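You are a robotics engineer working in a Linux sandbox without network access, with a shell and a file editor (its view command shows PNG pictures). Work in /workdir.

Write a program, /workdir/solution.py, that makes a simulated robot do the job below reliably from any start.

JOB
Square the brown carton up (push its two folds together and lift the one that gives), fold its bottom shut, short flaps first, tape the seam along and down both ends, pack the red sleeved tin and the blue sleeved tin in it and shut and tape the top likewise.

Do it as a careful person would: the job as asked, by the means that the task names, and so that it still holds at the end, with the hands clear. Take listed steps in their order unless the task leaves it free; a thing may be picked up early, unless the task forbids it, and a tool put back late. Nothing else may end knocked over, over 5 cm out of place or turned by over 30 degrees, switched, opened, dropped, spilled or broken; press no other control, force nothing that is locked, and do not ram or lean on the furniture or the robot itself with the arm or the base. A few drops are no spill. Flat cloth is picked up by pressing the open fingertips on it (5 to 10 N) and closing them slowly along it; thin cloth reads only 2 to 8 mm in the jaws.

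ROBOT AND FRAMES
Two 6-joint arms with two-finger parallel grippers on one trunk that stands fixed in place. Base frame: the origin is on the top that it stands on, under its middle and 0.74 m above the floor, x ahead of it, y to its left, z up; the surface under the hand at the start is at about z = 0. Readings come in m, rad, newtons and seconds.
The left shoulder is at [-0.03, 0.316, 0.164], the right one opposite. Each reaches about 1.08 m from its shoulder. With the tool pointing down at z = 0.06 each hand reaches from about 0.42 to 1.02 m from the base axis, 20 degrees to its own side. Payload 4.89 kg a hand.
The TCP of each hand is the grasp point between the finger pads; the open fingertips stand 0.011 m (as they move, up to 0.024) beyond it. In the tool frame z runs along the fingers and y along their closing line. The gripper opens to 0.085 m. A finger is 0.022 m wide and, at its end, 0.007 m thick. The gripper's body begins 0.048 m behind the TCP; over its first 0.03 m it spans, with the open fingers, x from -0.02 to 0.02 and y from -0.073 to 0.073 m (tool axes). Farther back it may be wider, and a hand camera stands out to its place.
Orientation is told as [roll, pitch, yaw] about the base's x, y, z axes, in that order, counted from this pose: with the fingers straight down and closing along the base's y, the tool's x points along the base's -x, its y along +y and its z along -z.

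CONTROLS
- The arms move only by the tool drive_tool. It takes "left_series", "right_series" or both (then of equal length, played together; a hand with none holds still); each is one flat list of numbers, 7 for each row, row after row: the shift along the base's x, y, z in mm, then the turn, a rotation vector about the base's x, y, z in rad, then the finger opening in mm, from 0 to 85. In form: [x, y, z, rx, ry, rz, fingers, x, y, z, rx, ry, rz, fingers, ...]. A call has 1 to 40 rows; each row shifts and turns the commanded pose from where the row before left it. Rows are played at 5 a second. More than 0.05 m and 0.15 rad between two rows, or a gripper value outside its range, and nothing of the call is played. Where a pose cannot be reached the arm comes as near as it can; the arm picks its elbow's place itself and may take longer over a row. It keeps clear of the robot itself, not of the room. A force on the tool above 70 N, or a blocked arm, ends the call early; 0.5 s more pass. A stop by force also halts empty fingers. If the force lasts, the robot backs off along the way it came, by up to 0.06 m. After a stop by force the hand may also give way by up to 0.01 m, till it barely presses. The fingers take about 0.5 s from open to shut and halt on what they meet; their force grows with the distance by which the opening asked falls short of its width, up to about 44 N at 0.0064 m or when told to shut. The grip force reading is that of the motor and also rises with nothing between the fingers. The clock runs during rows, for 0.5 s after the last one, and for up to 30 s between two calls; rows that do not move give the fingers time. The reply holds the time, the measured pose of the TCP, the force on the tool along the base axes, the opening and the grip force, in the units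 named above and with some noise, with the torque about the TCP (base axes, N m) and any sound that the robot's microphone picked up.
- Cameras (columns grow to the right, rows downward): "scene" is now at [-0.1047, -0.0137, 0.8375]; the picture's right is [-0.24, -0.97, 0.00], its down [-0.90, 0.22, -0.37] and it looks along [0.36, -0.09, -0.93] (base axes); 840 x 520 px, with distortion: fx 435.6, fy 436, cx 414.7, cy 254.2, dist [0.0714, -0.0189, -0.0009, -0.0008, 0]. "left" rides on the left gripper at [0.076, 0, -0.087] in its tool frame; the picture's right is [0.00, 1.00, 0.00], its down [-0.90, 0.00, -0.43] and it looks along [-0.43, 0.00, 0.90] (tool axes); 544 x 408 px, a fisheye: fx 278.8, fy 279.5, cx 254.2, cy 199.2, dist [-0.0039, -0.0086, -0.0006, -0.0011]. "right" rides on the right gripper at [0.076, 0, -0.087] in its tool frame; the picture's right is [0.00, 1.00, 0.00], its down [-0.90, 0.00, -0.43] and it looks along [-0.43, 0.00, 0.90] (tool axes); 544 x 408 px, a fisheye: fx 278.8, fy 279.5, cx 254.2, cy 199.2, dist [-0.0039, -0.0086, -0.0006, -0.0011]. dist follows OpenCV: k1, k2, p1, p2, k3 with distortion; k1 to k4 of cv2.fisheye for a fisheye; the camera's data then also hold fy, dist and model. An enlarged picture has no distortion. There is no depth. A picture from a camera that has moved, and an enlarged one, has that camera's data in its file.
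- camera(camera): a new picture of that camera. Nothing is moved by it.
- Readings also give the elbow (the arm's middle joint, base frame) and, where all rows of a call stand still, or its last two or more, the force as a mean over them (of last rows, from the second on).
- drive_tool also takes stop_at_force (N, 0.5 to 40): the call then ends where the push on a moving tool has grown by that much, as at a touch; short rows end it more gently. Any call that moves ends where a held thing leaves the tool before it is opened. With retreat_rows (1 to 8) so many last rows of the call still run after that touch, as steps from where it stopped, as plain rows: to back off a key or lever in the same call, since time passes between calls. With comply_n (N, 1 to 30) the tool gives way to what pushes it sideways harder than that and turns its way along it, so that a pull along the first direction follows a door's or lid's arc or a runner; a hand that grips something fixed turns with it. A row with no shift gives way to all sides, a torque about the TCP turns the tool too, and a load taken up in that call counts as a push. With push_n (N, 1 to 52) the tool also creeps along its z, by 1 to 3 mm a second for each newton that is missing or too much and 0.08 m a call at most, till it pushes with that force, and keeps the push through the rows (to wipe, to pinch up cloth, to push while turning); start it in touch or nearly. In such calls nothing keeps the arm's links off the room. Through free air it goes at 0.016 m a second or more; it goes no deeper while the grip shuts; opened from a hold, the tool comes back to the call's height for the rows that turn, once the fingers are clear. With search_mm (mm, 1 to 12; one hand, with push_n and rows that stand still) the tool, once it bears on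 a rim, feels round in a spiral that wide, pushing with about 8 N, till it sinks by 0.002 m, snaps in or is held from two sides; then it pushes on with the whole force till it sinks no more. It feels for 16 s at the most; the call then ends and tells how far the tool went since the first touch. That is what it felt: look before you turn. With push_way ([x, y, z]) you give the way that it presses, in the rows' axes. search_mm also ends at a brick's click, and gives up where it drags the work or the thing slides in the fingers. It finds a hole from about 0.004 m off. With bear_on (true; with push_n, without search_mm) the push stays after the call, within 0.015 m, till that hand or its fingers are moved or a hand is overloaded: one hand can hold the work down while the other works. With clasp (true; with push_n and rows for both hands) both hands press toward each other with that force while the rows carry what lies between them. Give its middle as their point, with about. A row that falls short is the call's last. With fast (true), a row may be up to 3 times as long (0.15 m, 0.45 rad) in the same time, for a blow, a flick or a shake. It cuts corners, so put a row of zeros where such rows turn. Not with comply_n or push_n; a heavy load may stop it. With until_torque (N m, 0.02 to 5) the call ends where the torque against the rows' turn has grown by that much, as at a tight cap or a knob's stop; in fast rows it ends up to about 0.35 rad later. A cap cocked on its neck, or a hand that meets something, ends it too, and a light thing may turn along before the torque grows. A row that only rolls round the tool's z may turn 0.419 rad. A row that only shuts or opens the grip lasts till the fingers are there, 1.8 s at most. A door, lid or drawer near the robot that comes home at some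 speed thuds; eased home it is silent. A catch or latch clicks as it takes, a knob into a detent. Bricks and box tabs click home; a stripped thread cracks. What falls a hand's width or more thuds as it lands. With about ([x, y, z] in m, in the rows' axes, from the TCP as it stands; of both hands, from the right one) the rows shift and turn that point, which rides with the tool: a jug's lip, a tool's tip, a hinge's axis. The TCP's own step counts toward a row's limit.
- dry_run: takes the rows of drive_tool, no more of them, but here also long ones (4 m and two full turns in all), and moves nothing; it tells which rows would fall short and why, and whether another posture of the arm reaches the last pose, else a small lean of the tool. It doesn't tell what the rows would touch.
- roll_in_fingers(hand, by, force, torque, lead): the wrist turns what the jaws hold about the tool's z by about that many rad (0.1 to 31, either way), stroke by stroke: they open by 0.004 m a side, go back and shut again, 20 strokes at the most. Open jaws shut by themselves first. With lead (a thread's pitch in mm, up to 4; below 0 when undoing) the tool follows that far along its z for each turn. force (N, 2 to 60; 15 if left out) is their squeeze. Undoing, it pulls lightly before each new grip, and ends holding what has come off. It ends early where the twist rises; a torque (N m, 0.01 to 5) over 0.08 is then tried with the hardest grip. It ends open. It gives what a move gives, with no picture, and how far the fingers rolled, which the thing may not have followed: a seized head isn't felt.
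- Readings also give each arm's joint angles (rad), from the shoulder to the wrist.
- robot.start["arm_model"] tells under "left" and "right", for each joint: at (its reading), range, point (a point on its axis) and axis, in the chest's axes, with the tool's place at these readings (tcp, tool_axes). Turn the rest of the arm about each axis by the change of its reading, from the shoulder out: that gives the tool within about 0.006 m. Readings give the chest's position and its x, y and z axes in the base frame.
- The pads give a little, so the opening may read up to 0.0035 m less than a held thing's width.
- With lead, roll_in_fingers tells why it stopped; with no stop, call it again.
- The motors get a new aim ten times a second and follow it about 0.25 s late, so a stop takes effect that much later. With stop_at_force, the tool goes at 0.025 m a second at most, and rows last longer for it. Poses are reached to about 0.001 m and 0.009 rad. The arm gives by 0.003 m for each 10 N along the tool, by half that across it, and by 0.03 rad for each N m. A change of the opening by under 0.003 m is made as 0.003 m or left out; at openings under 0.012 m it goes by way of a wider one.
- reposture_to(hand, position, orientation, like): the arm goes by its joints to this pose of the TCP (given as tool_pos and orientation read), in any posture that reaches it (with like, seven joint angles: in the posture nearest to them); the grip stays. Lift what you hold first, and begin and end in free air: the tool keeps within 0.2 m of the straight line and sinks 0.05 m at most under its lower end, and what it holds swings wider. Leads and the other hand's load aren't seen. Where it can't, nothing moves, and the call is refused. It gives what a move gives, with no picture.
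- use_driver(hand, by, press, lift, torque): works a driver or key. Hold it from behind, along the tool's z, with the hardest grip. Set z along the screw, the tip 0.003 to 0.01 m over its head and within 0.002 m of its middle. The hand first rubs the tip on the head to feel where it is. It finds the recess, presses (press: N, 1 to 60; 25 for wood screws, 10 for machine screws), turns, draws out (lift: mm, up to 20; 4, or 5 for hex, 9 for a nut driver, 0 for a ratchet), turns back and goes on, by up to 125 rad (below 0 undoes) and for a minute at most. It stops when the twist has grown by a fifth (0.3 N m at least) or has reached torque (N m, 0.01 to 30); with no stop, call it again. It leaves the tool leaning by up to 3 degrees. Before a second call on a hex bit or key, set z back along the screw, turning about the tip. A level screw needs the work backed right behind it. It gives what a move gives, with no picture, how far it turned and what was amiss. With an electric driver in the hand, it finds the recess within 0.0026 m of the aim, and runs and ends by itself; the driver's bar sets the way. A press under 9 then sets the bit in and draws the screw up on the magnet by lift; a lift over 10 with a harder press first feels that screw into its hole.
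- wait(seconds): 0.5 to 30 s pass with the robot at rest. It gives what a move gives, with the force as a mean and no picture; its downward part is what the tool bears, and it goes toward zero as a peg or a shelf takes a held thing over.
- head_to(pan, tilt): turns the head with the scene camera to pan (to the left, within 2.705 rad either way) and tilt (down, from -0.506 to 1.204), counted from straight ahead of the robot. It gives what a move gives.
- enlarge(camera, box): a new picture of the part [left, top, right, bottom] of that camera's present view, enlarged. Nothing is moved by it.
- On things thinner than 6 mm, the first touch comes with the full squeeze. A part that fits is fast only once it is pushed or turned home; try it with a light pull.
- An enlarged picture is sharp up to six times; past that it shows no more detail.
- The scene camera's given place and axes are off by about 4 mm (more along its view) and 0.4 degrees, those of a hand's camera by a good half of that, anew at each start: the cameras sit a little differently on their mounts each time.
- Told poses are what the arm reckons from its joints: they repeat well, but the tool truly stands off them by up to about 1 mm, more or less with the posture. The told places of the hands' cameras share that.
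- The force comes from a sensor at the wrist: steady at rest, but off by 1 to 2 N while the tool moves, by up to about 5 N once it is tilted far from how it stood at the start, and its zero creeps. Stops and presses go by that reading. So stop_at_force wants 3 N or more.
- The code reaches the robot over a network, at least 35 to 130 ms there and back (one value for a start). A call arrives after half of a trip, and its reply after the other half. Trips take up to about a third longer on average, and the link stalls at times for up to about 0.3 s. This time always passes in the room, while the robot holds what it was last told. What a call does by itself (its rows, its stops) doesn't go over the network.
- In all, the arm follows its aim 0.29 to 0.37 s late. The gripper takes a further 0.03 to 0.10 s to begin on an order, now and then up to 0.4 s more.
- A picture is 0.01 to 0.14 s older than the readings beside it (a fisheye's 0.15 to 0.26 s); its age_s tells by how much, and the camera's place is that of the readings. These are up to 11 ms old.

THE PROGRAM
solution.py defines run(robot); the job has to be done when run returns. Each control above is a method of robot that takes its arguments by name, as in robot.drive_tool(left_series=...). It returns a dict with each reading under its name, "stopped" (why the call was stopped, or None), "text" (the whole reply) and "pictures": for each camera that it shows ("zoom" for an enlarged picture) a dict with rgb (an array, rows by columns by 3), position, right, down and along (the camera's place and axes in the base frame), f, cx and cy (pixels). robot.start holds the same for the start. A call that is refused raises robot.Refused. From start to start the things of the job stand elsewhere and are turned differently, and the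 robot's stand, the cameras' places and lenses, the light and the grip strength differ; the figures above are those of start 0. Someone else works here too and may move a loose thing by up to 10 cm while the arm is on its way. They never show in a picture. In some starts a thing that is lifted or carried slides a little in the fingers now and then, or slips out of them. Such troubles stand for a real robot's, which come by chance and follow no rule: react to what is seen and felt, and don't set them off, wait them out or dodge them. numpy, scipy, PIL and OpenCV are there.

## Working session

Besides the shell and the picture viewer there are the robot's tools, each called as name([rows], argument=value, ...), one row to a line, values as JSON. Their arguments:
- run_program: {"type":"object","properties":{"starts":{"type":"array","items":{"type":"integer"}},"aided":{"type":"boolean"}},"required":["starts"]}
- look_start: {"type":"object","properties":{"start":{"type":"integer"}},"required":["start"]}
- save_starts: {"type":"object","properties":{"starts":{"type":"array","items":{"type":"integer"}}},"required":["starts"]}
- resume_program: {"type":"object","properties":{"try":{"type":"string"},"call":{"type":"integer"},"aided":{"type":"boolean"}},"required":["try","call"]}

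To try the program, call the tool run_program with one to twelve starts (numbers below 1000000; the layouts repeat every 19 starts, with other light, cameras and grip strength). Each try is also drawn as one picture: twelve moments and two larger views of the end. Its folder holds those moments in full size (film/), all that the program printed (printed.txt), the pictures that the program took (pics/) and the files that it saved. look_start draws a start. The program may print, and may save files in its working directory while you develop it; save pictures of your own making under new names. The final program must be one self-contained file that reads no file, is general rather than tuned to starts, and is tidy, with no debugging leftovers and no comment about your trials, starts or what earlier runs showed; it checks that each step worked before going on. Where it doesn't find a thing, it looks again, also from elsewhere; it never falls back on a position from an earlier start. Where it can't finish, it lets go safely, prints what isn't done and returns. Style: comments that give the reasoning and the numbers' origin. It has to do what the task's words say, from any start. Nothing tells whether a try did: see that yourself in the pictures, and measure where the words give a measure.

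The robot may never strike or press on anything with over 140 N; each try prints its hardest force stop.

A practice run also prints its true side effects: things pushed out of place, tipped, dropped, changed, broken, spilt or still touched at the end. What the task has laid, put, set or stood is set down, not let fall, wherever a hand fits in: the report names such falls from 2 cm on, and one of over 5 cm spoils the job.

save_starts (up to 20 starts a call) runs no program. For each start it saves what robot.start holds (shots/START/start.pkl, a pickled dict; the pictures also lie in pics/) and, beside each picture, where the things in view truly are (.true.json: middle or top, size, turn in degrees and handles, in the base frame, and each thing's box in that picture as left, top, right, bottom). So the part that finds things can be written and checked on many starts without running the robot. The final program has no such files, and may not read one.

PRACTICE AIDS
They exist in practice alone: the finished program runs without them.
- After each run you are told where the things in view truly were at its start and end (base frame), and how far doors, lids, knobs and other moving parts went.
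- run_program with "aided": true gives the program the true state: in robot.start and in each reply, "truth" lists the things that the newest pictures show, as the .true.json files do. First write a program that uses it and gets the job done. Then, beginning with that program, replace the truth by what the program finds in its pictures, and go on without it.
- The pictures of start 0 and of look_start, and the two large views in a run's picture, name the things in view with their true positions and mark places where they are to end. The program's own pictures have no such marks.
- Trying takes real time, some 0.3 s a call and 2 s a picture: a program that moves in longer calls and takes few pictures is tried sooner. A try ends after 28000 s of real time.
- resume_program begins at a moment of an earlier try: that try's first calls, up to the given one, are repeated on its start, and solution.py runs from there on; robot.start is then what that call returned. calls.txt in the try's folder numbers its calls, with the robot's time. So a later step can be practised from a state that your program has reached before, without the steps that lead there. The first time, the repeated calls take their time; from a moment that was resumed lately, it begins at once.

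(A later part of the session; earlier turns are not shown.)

View /workdir/v/a.png

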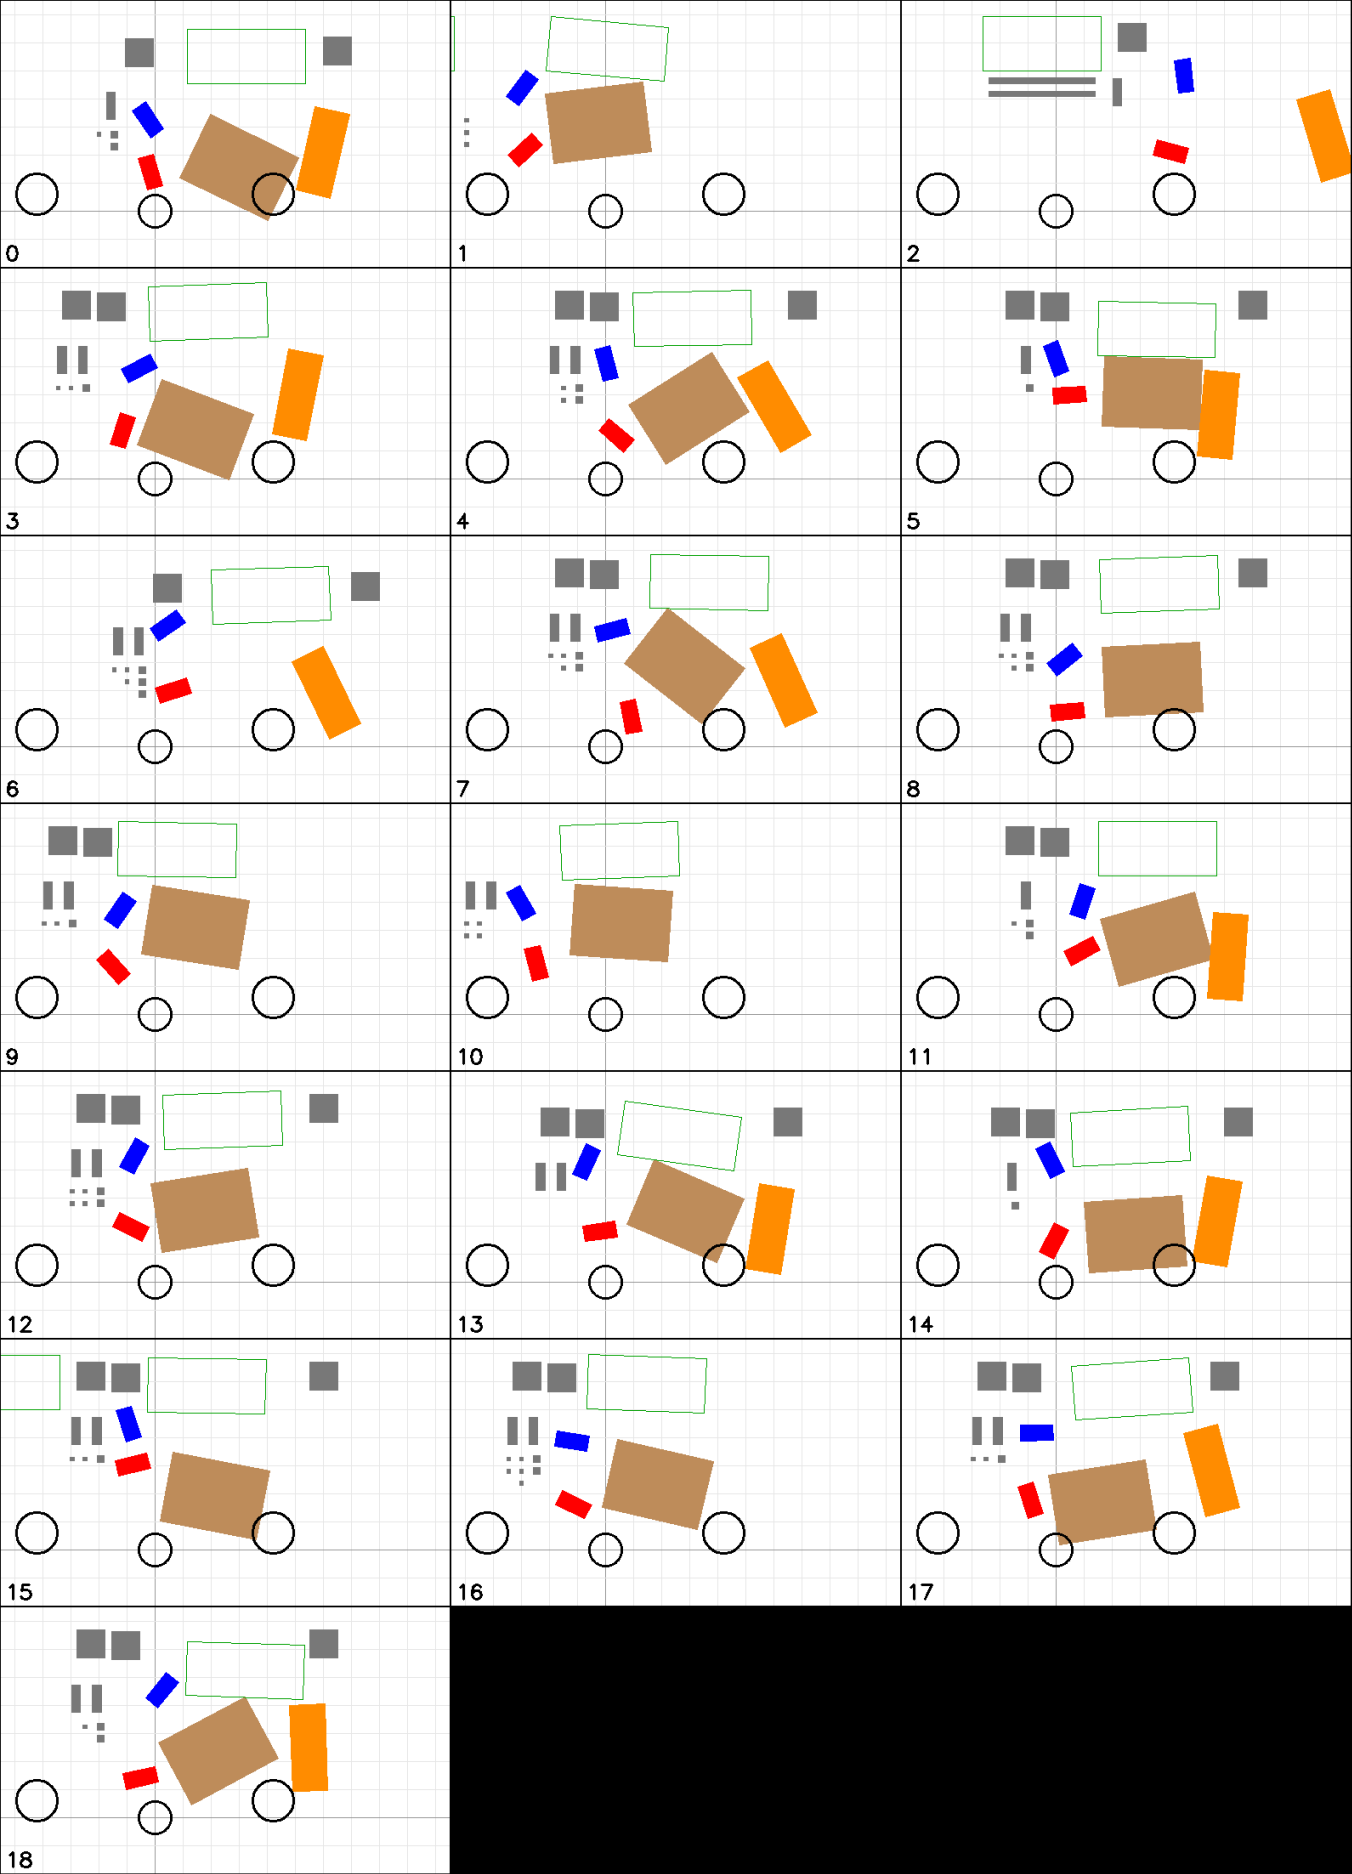

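```bash
cd /workdir; ls; wc dev/*
```

```text
__pycache__
dev
pics
runs
shots
solution.py
start0
v
    2     7    65 dev/kin.py
   22    95  1710 dev/maps.py
    4    25   183 dev/mk.sh
   48   189  3234 dev/mock.py
   20    86  1104 dev/mont.py
    8    25   451 dev/tops.py
  334  1137 20833 dev/xlib.py
  438  1564 27580 total
```

```bash
cd /workdir; cat dev/xlib.py
```

```text
import numpy as np, cv2, time
from scipy.spatial.transform import Rotation as Rot
np.set_printoptions(precision=4,suppress=True,linewidth=200)
R0=np.diag([-1.,1.,-1.]); Z=np.array([0,0,1.]); X=np.array([1.,0,0]); Y=np.array([0,1.,0])
rad=np.radians
def unit(v): v=np.asarray(v,float); return v/np.linalg.norm(v)
def rot(axis,a): return Rot.from_rotvec(unit(axis)*a).as_matrix()
def T(p,R=np.eye(3)):
    M=np.eye(4); M[:3,:3]=R; M[:3,3]=p; return M
def inv(M): return T(-M[:3,:3].T@M[:3,3],M[:3,:3].T)
def ap(M,p): return np.asarray(p,float)@M[:3,:3].T+M[:3,3]
def frame(z,x):
    z=unit(z); x=unit(np.asarray(x,float)-z*(np.asarray(x,float)@z)); return np.column_stack([x,np.cross(z,x),z])
def down(yaw): return rot(Z,yaw)@R0
def lerp(A,B,s):
    w=Rot.from_matrix(B[:3,:3]@A[:3,:3].T).as_rotvec()
    return T(A[:3,3]+(B[:3,3]-A[:3,3])*s,Rot.from_rotvec(w*s).as_matrix()@A[:3,:3])
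def gap(A,B): return np.linalg.norm(A[:3,3]-B[:3,3]),Rot.from_matrix(B[:3,:3]@A[:3,:3].T).magnitude()
class Bot:
    def __init__(s,robot):
        s.robot=robot; s.r=robot.start; s.truth={}; s.load={}; s.boxes={}
        if 'left_tool_pos' not in s.r: s.r=robot.wait(seconds=0.5)
        s.note(s.r)
        s.cmd={h:s.pose(h) for h in('left','right')}
        s.grip={h:min(85,s.r[h+'_grip_width']*1000) for h in s.cmd}
        for h in s.cmd:
            if s.r[h+'_grip_force']>10 or s.grip[h]<2: s.grip[h]=0
    def note(s,r):
        if 'left_tool_pos' in r: s.r=r
        for t in r.get('truth',[]): s.truth[t['name']]=t
        return r
    def pose(s,h): return T(s.r[h+'_tool_pos'],Rot.from_euler('xyz',s.r[h+'_orientation']).as_matrix()@R0)
    def F(s,h): return np.array(s.r[h+'_wrist_force'])
    def rep(s,tag='',hs=('left','right')):
        o=tag+' t=%.0f'%s.r['time']
        for h in hs:
            o+=' |%s p%s F%s M%s w%.1f'%(h[0],np.round(np.array(s.r[h+'_tool_pos'])*1000).astype(int).tolist(),s.r[h+'_wrist_force'],s.r[h+'_wrist_torque'],s.r[h+'_grip_width']*1000)
        if s.r['stopped']: o+=' STOP '+str(s.r['stopped']).replace('stopped in ','').replace('the force on the tool changed by as much as was asked','force').split('; the commanded')[0]
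        ex=[k for k in s.r if not k.startswith(('left_','right_','chest','head','time','text','stopped','pictures','truth','arm_model')) and 'joints allow' not in k]
        for k in ex: o+=' {%s: %s}'%(k,s.r[k])
        print(o.replace(', ',','))
    def play(s,paths,grips=None,**kw):
        n=max(len(p) for p in paths.values()); grips=grips or {}
        s.grip.update(grips)
        for a in range(0,n,40):
            ser={}
            for h,p in paths.items():
                rows=[]
                for i in range(a,min(n,a+40)):
                    B=p[min(i,len(p)-1)];A=s.cmd[h]
                    rows+=list((B[:3,3]-A[:3,3])*1000)+list(Rot.from_matrix(B[:3,:3]@A[:3,:3].T).as_rotvec())+[s.grip[h]]
                    s.cmd[h]=B
                ser[h+'_series']=[float(x) for x in rows]
            r=s.note(s.robot.drive_tool(**ser,**kw))
            for h in paths:
                if h+' hand out of reach' in r['text']: print('REACH',[l for l in r['text'].split('\n') if 'out of reach' in l][0][-110:]); s.cmd[h]=s.pose(h)
            if r['stopped']:
                for h in paths: s.cmd[h]=s.pose(h)
                if 'limit' in r['stopped'] or 'block' in r['stopped']: s.rep('ABORT'); s.cam(); raise RuntimeError('stop')
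                return r
        return r
    def go(s,left=None,right=None,step=0.04,turn=0.13,gl=None,gr=None,n=1,**kw):
        g={h:v for h,v in(('left',left),('right',right)) if v is not None}
        gr_={h:v for h,v in(('left',gl),('right',gr)) if v is not None}
        for h in gr_: g.setdefault(h,s.cmd[h])
        g={h:(v if isinstance(v,list) else [v]) for h,v in g.items()}
        m=max(len(v) for v in g.values()); paths={h:[] for h in g}; cur=dict(s.cmd)
        for k in range(m):
            tg={h:v[min(k,len(v)-1)] for h,v in g.items()}
            N=n
            for h in g:
                d,a=gap(cur[h],tg[h]); N=max(N,int(np.ceil(d/step-1e-6)),int(np.ceil(a/turn-1e-6)))
            for h in g:
                paths[h]+=[lerp(cur[h],tg[h],(i+1)/N) for i in range(N)]; cur[h]=tg[h]
        return s.play(paths,gr_,**kw)
    def rep_to(s,h,M,flip):
        q=ik(h,M,flip); r=s.note(s.robot.reposture_to(hand=h,position=[float(x) for x in M[:3,3]],orientation=rpy(M),like=q7(q))); s.cmd[h]=M; return r
    def move(s,h,M,**k): return move(s,h,M,**k)
    def take(s,h,g): s.load[h]=np.c_[ap(inv(g),GUNB[:,:3]),GUNB[:,3]]
    def by(s,h,d): return T(d)@s.cmd[h]
    def wait(s,t=0.5): return s.note(s.robot.wait(seconds=t))
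    def cam(s,c='scene'): return s.note(s.robot.camera(camera=c))['pictures'][c]
    def zoom(s,p,half=0.2,c='scene'):
        P=getattr(s,'sc',None)
        if P is None or c!='scene': P=s.cam(c)
        if c=='scene': s.sc=P
        u=project(P,p); d=np.linalg.norm(np.asarray(p)-P['position']); k=P['f']*half/d
        H,W=P['rgb'].shape[:2]
        box=[max(0,u[0]-k*1.3),max(0,u[1]-k),min(W,u[0]+k*1.3),min(H,u[1]+k)]
        return s.note(s.robot.enlarge(camera=c,box=[int(b) for b in box]))['pictures']['zoom']
    def head(s,pan,tilt): s.sc=None; return s.note(s.robot.head_to(pan=pan,tilt=tilt))
    def carton(s,tag=''):
        print(tag,' '.join('%s=%.0f'%(''.join(w[0] for w in k.split()[2:4]),t['now']) for k,t in sorted(s.truth.items()) if 'now' in t),[v for k,v in s.truth.get('brown carton',{}).items() if k in('centre','yaw','tilt')])
        for k in [k for k in s.truth if 'carton' in k]: del s.truth[k]
def project(P,p):
    q=(np.asarray(p,float)-P['position'])@np.column_stack([P['right'],P['down'],P['along']])
    x,y,z=q[...,0],q[...,1],q[...,2]; m=P.get('model'); k=P.get('dist')
    if m=='fisheye':
        r=np.hypot(x,y)+1e-12; t=np.arctan2(r,z); td=t*(1+k[0]*t**2+k[1]*t**4+k[2]*t**6+k[3]*t**8); x,y=x/r*td,y/r*td
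    else:
        x,y=x/z,y/z
        if m=='radial':
            r2=x*x+y*y; f=1+k[0]*r2+k[1]*r2**2+k[4]*r2**3
            x,y=x*f+2*k[2]*x*y+k[3]*(r2+2*x*x),y*f+k[2]*(r2+2*y*y)+2*k[3]*x*y
    return np.stack([P['f']*x+P['cx'],P.get('fy',P['f'])*y+P['cy']],-1)
def ray(P,uv):
    uv=np.asarray(uv,float); x=(uv[...,0]-P['cx'])/P['f']; y=(uv[...,1]-P['cy'])/P.get('fy',P['f']); m=P.get('model');k=P.get('dist')
    if m=='fisheye':
        td=np.hypot(x,y)+1e-12;t=td.copy()
        for _ in range(8): t=td/(1+k[0]*t**2+k[1]*t**4+k[2]*t**6+k[3]*t**8)
        d=np.stack([x/td*np.sin(t),y/td*np.sin(t),np.cos(t)],-1)
    else:
        if m=='radial':
            x0,y0=x,y
            for _ in range(8):
                r2=x*x+y*y; f=1+k[0]*r2+k[1]*r2**2+k[4]*r2**3
                x,y=(x0-2*k[2]*x*y-k[3]*(r2+2*x*x))/f,(y0-k[2]*(r2+2*y*y)-2*k[3]*x*y)/f
        d=np.stack([x,y,np.ones_like(x)],-1); d=d/np.linalg.norm(d,axis=-1,keepdims=True)
    return d@np.array([P['right'],P['down'],P['along']])
def onplane(P,uv,z):
    d=ray(P,uv); return np.asarray(P['position'])+d*((z-P['position'][2])/d[...,2:3])
def loadpic(f):
    import json
    P=json.load(open(f.replace('.png','.json')))
    P={k:(np.array(v) if isinstance(v,list) else v) for k,v in P.items()}; P['rgb']=cv2.imread(f)[...,::-1].copy(); return P
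def cframe(b):
    c=b.truth['brown carton']; a=rad(c['yaw'])
    u=np.array([np.cos(a),np.sin(a),0]); o=np.array(c['centre']); o[2]=0
    return o,u,np.cross(Z,u)
def at(p,R,q): return T(np.asarray(p)-R@np.asarray(q,float),R)
def lean(d,a): return -Z*np.cos(a)+np.asarray(d)*np.sin(a)
CAMAX=unit([-0.431,0,0.902]); CAMP=np.array([0.076,0,-0.087])
def look(p,tg,Rn=R0):
    al=unit(np.asarray(tg)-p); a0=Rn@CAMAX; w=np.cross(a0,al); R=rot(w,np.arctan2(np.linalg.norm(w),a0@al))@Rn
    return at(p,R,CAMP)
MIR=np.diag([1.,-1,1,1]); BASE=np.array([0.06,-0.42,0.164])
QLO=np.array([-2.967,-1.658,0.035,-1.152,-2.967,-3.054]);QHI=np.array([2.967,1.955,2.862,4.765,2.967,3.054])
def fk(h,q):
    f=np.array([np.cos(q[0]),np.sin(q[0]),0]);l=np.cross(Z,f)
    e=BASE+0.007*l+0.425*(Z*np.cos(q[1])+f*np.sin(q[1])); w1=e+0.392*(Z*np.cos(q[1]+q[2])+f*np.sin(q[1]+q[2]))
    a=q[1]+q[2]-q[3]; d=f*np.cos(a)-Z*np.sin(a); n=-Z*np.cos(a)-f*np.sin(a); z=l*np.cos(q[4])+n*np.sin(q[4])
    x=rot(z,q[5])@-d; M=T(w1+0.127*l+0.1*d+0.242*z,np.column_stack([x,np.cross(z,x),z]))
    return MIR@M@MIR if h=='left' else M
def ik(h,M,flip=1):
    if h=='left': M=MIR@M@MIR
    z=M[:3,2];w=M[:3,3]-0.242*z-BASE;rho=np.hypot(w[0],w[1])
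    if rho<0.135: return None
    q0=np.arctan2(w[1],w[0])-np.arcsin(0.134/rho); q0=(q0+np.pi)%(2*np.pi)-np.pi
    f=np.array([np.cos(q0),np.sin(q0),0]);l=np.cross(Z,f)
    q4=flip*np.arccos(np.clip(z@l,-1,1)); n=(z-l*np.cos(q4))*flip; a=np.arctan2(-n@f,-n[2]); d=f*np.cos(a)-Z*np.sin(a)
    p=w-0.1*d; c=((p@f)**2+p[2]**2-0.425**2-0.392**2)/(2*0.425*0.392)
    if abs(c)>1: return None
    q2=np.arccos(c);q1=np.arctan2(p@f,p[2])-np.arctan2(0.392*np.sin(q2),0.425+0.392*c)
    q3=(q1+q2-a+1.335)%(2*np.pi)-1.335; q5=np.arctan2(np.cross(-d,M[:3,0])@z,-d@M[:3,0])
    return np.array([q0,q1,q2,q3,q4,q5])
def qof(r,h): q=r[h+'_joint angles']; return np.array(q[:2]+q[3:])
def q7(q): return [float(x) for x in(q[0],q[1],0,*q[2:])]
def rpy(M): return [float(x) for x in Rot.from_matrix(M[:3,:3]@R0).as_euler('xyz')]
def rect(P,G,x0,x1,y0,y1,s,grid,gam=1.0):
    xs=np.arange(x0,x1,s);ys=np.arange(y1,y0,-s); XX,YY=np.meshgrid(xs,ys)
    uv=project(P,ap(G,np.stack([XX,YY,XX*0],-1))).astype(np.float32)
    im=cv2.remap(P['rgb'][...,::-1].copy(),uv[...,0],uv[...,1],cv2.INTER_CUBIC); im=(255*(im/255.)**gam).astype(np.uint8)
    for x in np.arange(np.ceil(x0/grid)*grid,x1,grid):
        c=int(round((x-x0)/s)); im[::3,min(c,im.shape[1]-1)]=(255,255,0); cv2.putText(im,'%d'%round(x*1000),(c+2,12),0,0.35,(0,0,255),1)
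    for y in np.arange(np.ceil(y0/grid)*grid,y1,grid):
        c=int(round((y1-y)/s)); im[min(c,im.shape[0]-1),::3]=(255,255,0); cv2.putText(im,'%d'%round(y*1000),(2,c-2),0,0.35,(0,0,255),1)
    return im
NAMES=['base','shoulder','upper','elbow','fore','w1','w2','w3','links','fingers','camera','block']
def caps(h,q,op=0.085):
    f=np.array([np.cos(q[0]),np.sin(q[0]),0]);l=np.cross(Z,f); up=Z*np.cos(q[1])+f*np.sin(q[1]); fo=Z*np.cos(q[1]+q[2])+f*np.sin(q[1]+q[2])
    e=BASE+0.007*l+0.425*up; w1=e+0.392*fo
    a=q[1]+q[2]-q[3]; d=f*np.cos(a)-Z*np.sin(a); M=fk('right',q); z=M[:3,2]; p5=w1+0.127*l; w=p5+0.1*d
    C=[(BASE-Z*0.1,BASE+Z*0.02,0.06),(BASE+0.038*l,BASE+0.158*l,0.06),(BASE+0.138*l,BASE+0.138*l+0.4*up,0.05),(e+0.02*l,e+0.14*l,0.055),(e+0.01*fo,e+0.39*fo,0.038),
       (w1-0.02*l,w1+0.12*l,0.04),(p5-0.01*d,p5+0.11*d,0.04),(w-0.02*z,w+0.11*z,0.04),(ap(M,[0,-0.05,-0.05]),ap(M,[0,0.05,-0.05]),0.024),
       (ap(M,[0,-op/2-0.003,0.002]),ap(M,[0,op/2+0.003,0.002]),0.012),(ap(M,[0.05,0,-0.112]),ap(M,[0.083,0,-0.1]),0.02),(ap(M,[-0.04,0,-0.103]),ap(M,[-0.04,0,-0.103]),0.026)]
    A=np.array([c[0] for c in C]);B=np.array([c[1] for c in C]); r=np.array([c[2] for c in C])
    if h=='left': A=A*[1,-1,1];B=B*[1,-1,1]
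    return A,B,r
def segd(A,B,C,D):
    u=(B-A)[:,None];v=(D-C)[None];w=A[:,None]-C[None]
    a=(u*u).sum(-1)+1e-12;b=(u*v).sum(-1);c=(v*v).sum(-1)+1e-12;d=(u*w).sum(-1);e=(v*w).sum(-1)
    s=np.clip((b*e-c*d)/(a*c-b*b+1e-14),0,1);t=np.clip((b*s+e)/c,0,1);s=np.clip((b*t-d)/a,0,1)
    return np.linalg.norm(w+s[...,None]*u-t[...,None]*v,axis=-1)
ROLLER=np.array([0.141,-0.05,0.029])
def gunpose(p,s,phi):
    gx=-Z*np.cos(phi)-s*np.sin(phi); gy=-s*np.cos(phi)+Z*np.sin(phi)
    return at(p,np.column_stack([gx,gy,np.cross(gx,gy)]),ROLLER)
POST=(np.array([[0,0,0.1],[0,0,0.0],[0.05,0,0.09]]),np.array([[-0.12,0,0.8],[0,0,0.05],[-0.06,0,0.09]]),np.array([0.03,0.055,0.03]))
OWN=np.full((12,12),-9.)
for i in range(12):
    for j in range(i):
        if i>=5 and j<=2: OWN[i,j]=0.036 if i<8 else 0.032 if i==8 else 0.022
        elif (i>=7 and j in(3,4)) or (i==4 and j<=1): OWN[i,j]=0.03
def clear(h,q,qo=None,op=0.085):
    if q is None: return (-1,'reach')
    m=np.minimum(q-QLO,QHI-q)
    if m.min()<0: return (-0.5,'limit%d'%m.argmin())
    A,B,r=caps(h,q,op); res=[]
    D=segd(A,B,A,B)-r[:,None]-r[None]-OWN; i,j=np.unravel_index(D.argmin(),D.shape); res.append((D[i,j],NAMES[i]+'-'+NAMES[j]))
    D=segd(A,B,*POST[:2])-r[:,None]-POST[2]; i,j=np.unravel_index(D.argmin(),D.shape); res.append((D[i,j],NAMES[i]+'-post'))
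    D=(np.minimum(A[:,2],B[:,2])-r); D[[0,9]]=9; res.append((D.min(),NAMES[D.argmin()]+'-table'))
    if qo is not None:
        C,E,s=caps('left' if h=='right' else 'right',qo); D=segd(A,B,C,E)-r[:,None]-s-0.005; i,j=np.unravel_index(D.argmin(),D.shape); res.append((D[i,j],NAMES[i]+'-O'+NAMES[j]))
    d=min(res); return (round(float(d[0]),3),d[1])
def tiplen(op): return np.interp(op,[0,30,50,70,85],[0.024,0.0236,0.0215,0.017,0.011])
def sup(R,op,n,f=None):
    P=np.array([[x,s*(op/2000+y),tiplen(op)] for x in(-0.011,0.011) for y in(0,0.007) for s in((f,) if f else(1,-1))])
    d=P@R.T@n; return P[d>d.max()-1e-4].mean(0)
def balls(A,B,r,n=5):
    s=np.linspace(0,1,n)[None,:,None]; return (A[:,None]*(1-s)+B[:,None]*s).reshape(-1,3),np.repeat(r,n),np.repeat(np.arange(len(r)),n)
def sdf(P,M,half):
    d=np.abs((P-M[:3,3])@M[:3,:3])-half; return np.linalg.norm(np.maximum(d,0),axis=-1)+np.minimum(d.max(-1),0)
def leafbox(foot,yc,w=0.21):
    R=rot(Y,rad(27)); return T(np.array([foot,yc,0])+R@[0.02,0,0.1485],R),np.array([0.02,w,0.1485])
def room(h,q,boxes,op=0.085):
    P,r,k=balls(*caps(h,q,op),n=6); best=(9,'')
    for name,(M,half) in boxes.items():
        d=sdf(P,M,half)-r; i=d.argmin(); best=min(best,(round(float(d[i]),3),NAMES[k[i]]+'-'+name))
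    return best
def grasp(beta,cam=1,x=-0.045):
    b=rad(beta); return T([x,-0.018,0.032],frame([np.sin(b),0,-np.cos(b)],cam*np.array([np.cos(b),0,np.sin(b)])))
def gunboxes(G):
    return {'roll':(G@T([0.033,0.0095,0.029]),np.array([0.05,0.05,0.029])),'nose':(G@T([0.11,-0.035,0.029]),np.array([0.045,0.028,0.029])),'handle':(G@T([-0.085,-0.018,0.027]),np.array([0.068,0.012,0.02]))}
def hold(p,yaw,ln,cam,op):
    d=np.array([np.cos(rad(yaw)),np.sin(rad(yaw)),0]); R=frame(lean(-d,rad(ln)),cam*d); return at(p,R,sup(R,op,-Z))

def nrm(v): return np.linalg.norm(v,axis=-1)
def dot(a,b): return (a*b).sum(-1)
def IK(h,M,flip=1):
    M=np.asarray(M)
    if h=='left': M=MIR@M@MIR
    z=M[...,:3,2]; w=M[...,:3,3]-0.242*z-BASE; rho=np.hypot(w[...,0],w[...,1])
    q0=np.arctan2(w[...,1],w[...,0])-np.arcsin(np.minimum(0.134/rho,1)); q0=(q0+np.pi)%(2*np.pi)-np.pi
    f=np.stack([np.cos(q0),np.sin(q0),0*q0],-1); l=np.cross(Z,f)
    q4=flip*np.arccos(np.clip(dot(z,l),-1,1)); n=(z-l*np.cos(q4)[...,None])*flip; a=np.arctan2(-dot(n,f),-n[...,2])
    d=f*np.cos(a)[...,None]-Z*np.sin(a)[...,None]; p=w-0.1*d
    c=(dot(p,f)**2+p[...,2]**2-0.425**2-0.392**2)/(2*0.425*0.392); q2=np.arccos(np.clip(c,-1,1))
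    q1=np.arctan2(dot(p,f),p[...,2])-np.arctan2(0.392*np.sin(q2),0.425+0.392*np.cos(q2))
    q3=(q1+q2-a+1.335)%(2*np.pi)-1.335; x=M[...,:3,0]; q5=np.arctan2(dot(np.cross(-d,x),z),dot(-d,x))
    q=np.stack([q0,q1,q2,q3,q4,q5],-1)
    ok=(rho>0.135)&(np.abs(c)<1)&(q>QLO).all(-1)&(q<QHI).all(-1)&(np.abs(np.sin(q4))>0.2)
    return q,ok
def CAPS(h,q,M,op):
    M=np.asarray(M)
    if h=='left': M=MIR@M@MIR
    q0,q1,q2,q3=(q[...,i,None] for i in range(4))
    f=X*np.cos(q0)+Y*np.sin(q0); l=np.cross(Z,f); up=Z*np.cos(q1)+f*np.sin(q1); fo=Z*np.cos(q1+q2)+f*np.sin(q1+q2)
    e=BASE+0.007*l+0.425*up; w1=e+0.392*fo; a=q1+q2-q3; d=f*np.cos(a)-Z*np.sin(a); z=M[...,:3,2]; p5=w1+0.127*l; w=p5+0.1*d
    t=lambda *p: M[...,:3,:3]@np.array(p)+M[...,:3,3]; B0=BASE+0*f
    C=[(B0-Z*0.1,B0+Z*0.02,0.06),(B0+0.038*l,B0+0.158*l,0.06),(B0+0.138*l,B0+0.138*l+0.4*up,0.05),(e+0.02*l,e+0.14*l,0.055),(e+0.01*fo,e+0.39*fo,0.038),
       (w1-0.02*l,w1+0.12*l,0.04),(p5-0.01*d,p5+0.11*d,0.04),(w-0.02*z,w+0.11*z,0.04),(t(0,-0.05,-0.05),t(0,0.05,-0.05),0.024),
       (t(0,-op/2-0.003,0.002),t(0,op/2+0.003,0.002),0.012),(t(0.05,0,-0.112),t(0.083,0,-0.1),0.02),(t(-0.04,0,-0.103),t(-0.04,0,-0.103),0.026)]
    A=np.stack([c[0] for c in C],-2);B=np.stack([c[1] for c in C],-2); r=np.array([c[2] for c in C])
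    if h=='left': A=A*[1,-1,1];B=B*[1,-1,1]
    return A,B,r
def SEG(A,B,C,D):
    u=B-A;v=D-C;w=A-C
    a=dot(u,u)+1e-12;b=dot(u,v);c=dot(v,v)+1e-12;d=dot(u,w);e=dot(v,w)
    s=np.clip((b*e-c*d)/(a*c-b*b+1e-14),0,1);t=np.clip((b*s+e)/c,0,1);s=np.clip((b*t-d)/a,0,1)
    return nrm(w+s[...,None]*u-t[...,None]*v)
PI_,PJ_=np.nonzero(OWN>-1)
def SELF(A,B,r):
    d=(SEG(A[...,PI_,:],B[...,PI_,:],A[...,PJ_,:],B[...,PJ_,:])-r[PI_]-r[PJ_]-OWN[PI_,PJ_]).min(-1)
    p=(SEG(A[...,None,:],B[...,None,:],POST[0],POST[1])-r[:,None]-POST[2]).min((-1,-2))
    t=(np.minimum(A[...,2],B[...,2])-r); t[...,[0,9]]=9
    return np.minimum(np.minimum(d,p),t.min(-1))
NB=[2,2,8,3,9,4,4,4,5,4,2,1]
KI=np.repeat(np.arange(12),NB); KS=np.concatenate([np.linspace(0,1,n) for n in NB])[:,None]
def BALLS(A,B,r): return A[...,KI,:]*(1-KS)+B[...,KI,:]*KS,r[KI]
def ARM(h,M,op,flip=1,boxes=()):
    q,ok=IK(h,M,flip); A,B,r=CAPS(h,q,M,op); P,R=BALLS(A,B,r); c=SELF(A,B,r)
    for b in boxes: c=np.minimum(c,(sdf(P,*b)-R).min(-1))
    return q,np.where(ok,c,-1),P,R
def BETWEEN(P,R,Q,S):
    # P [N,K,3] against the whole set Q [M,3]
    P=P.astype('f4');Q=Q.astype('f4'); F=P.reshape(-1,3)
    D=np.sqrt(np.maximum(dot(F,F)[:,None]+dot(Q,Q)-2*F@Q.T,0))-S.astype('f4')
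    return (D.min(1).reshape(P.shape[:2])-R).min(1)
GUNB=np.array([[0.141,-0.05,z,0.0135] for z in(0.012,0.029,0.046)]+[[0.115,-0.035,z,0.02] for z in(0.018,0.04)]+[[0.085,-0.025,0.029,0.034]]+
  [[0.033+0.028*np.cos(a),0.0095+0.028*np.sin(a),0.029,0.033] for a in np.arange(6)*np.pi/3]+[[-0.015,-0.025,0.025,0.033]]+[[x,-0.018,0.029,0.018] for x in np.arange(-0.14,-0.03,0.025)])

def FK(h,q):
    q0,q1,q2,q3,q4,q5=(q[...,i,None] for i in range(6))
    f=X*np.cos(q0)+Y*np.sin(q0); l=np.cross(Z,f)
    w1=BASE+0.134*l+0.425*(Z*np.cos(q1)+f*np.sin(q1))+0.392*(Z*np.cos(q1+q2)+f*np.sin(q1+q2))
    a=q1+q2-q3; d=f*np.cos(a)-Z*np.sin(a); z=l*np.cos(q4)-(Z*np.cos(a)+f*np.sin(a))*np.sin(q4); x=-d*np.cos(q5)-np.cross(z,d)*np.sin(q5)
    M=np.zeros(q.shape[:-1]+(4,4)); M[...,3,3]=1; M[...,:3,:]=np.stack([x,np.cross(z,x),z,w1+0.1*d+0.242*z],-1)
    return MIR@M@MIR if h=='left' else M
ROOM1={'leaf':leafbox(0.47,0,0.22),'wall':(T([0.82,0,0.5]),np.array([0.1,2,1])),'tins':(T([0.35,0.7,0]),np.array([0.2,0.48,0.05]))}
def body(h,q,op,load):
    M=FK(h,q); A,B,r=CAPS(h,q,M,op); P,R=BALLS(A,B,r)
    if load is not None:
        P=np.concatenate([P,(M[...,None,:3,:3]@load[:,:3,None])[...,0]+M[...,None,:3,3]],-2); R=np.concatenate([R,load[:,3]])
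    return A,B,r,P,R
def move(b,h,M,boxes=None,step=0.035):
    o='left' if h=='right' else 'right'; boxes=list(dict(ROOM1,**(boxes or b.boxes)).values()); load=b.load.get(h)
    Q,S=body(o,qof(b.r,o),b.grip[o]/1000,b.load.get(o))[3:]
    def free(q):
        A,B,r,P,R=body(h,q,b.grip[h]/1000,load); c=np.minimum(SELF(A,B,r)+0.012,BETWEEN(P,R,Q,S))
        for k in boxes: c=np.minimum(c,(sdf(P,*k)-R).min(-1))
        c=np.minimum(c,0.425*np.sin(q[:,1])+0.392*np.sin(q[:,1]+q[:,2])+0.1*np.cos(q[:,1]+q[:,2]-q[:,3])-0.07)
        return np.minimum(c,(P[:,2:,2]-R[2:]).min(1))
    q0=qof(b.r,h); q1,ok=IK(h,M); ends=free(np.array([q0,q1]))
    if not ok or ends.min()<-0.01:
        A,B,r,P,R=body(h,np.array([q0,q1]),b.grip[h]/1000,load)
        raise RuntimeError('goal %s %s %s self %s other %s boxes %s'%(ok,ends,q1,SELF(A,B,r),BETWEEN(P,R,Q,S),[(sdf(P,*k)-R).min(-1) for k in boxes]))
    def line(a,c): return a+(c-a)*np.linspace(0,1,int(np.abs(c-a).max()/0.04)+2)[:,None]
    def good(a,c):
        q=line(a,c); m=np.minimum(0.015,np.minimum(ends[0]+0.03*nrm(q-q0),ends[1]+0.03*nrm(q-q1))-0.002); return (free(q)>m).all()
    path=[q0,q1]
    if not good(q0,q1):
        rng=np.random.default_rng(0); tr=[[(q0,None)],[(q1,None)]]; lo=QLO+0.05; hi=QHI-0.05; lo[4]=0.3; hi[4]=2.8
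        for it in range(3000):
            A_,B_=tr[it%2],tr[1-it%2]; t=np.clip(q0+(q1-q0)*rng.random()+rng.normal(0,0.7,6),lo,hi)
            n=min(A_,key=lambda v:nrm(v[0]-t)); t=n[0]+(t-n[0])*min(1,0.5/nrm(t-n[0]))
            if not good(n[0],t): continue
            A_.append((t,n)); m=min(B_,key=lambda v:nrm(v[0]-t))
            if good(t,m[0]): break
        else: raise RuntimeError('no path')
        def up(n): return [n[0]]+(up(n[1]) if n[1] else [])
        path=up(A_[-1])[::-1]+up(m)
        if it%2: path=path[::-1]
        i=0
        while i<len(path)-2:
            j=next(j for j in range(len(path)-1,i,-1) if j==i+1 or good(path[i],path[j])); path=path[:i+1]+path[j:]; i+=1
    rows=[b.cmd[h]]
    for a,c in zip(path,path[1:]):
        Ms=FK(h,a+(c-a)*np.linspace(0,1,int(np.abs(c-a).max()/0.01)+2)[:,None])
        for p,n in zip(Ms,Ms[1:]):
            d,t=gap(rows[-1],n)
            if d>step or t>0.13: rows.append(p)
        rows+=[Ms[-1]]*2
    rows[-1]=M
    return b.play({h:rows[1:]})
```

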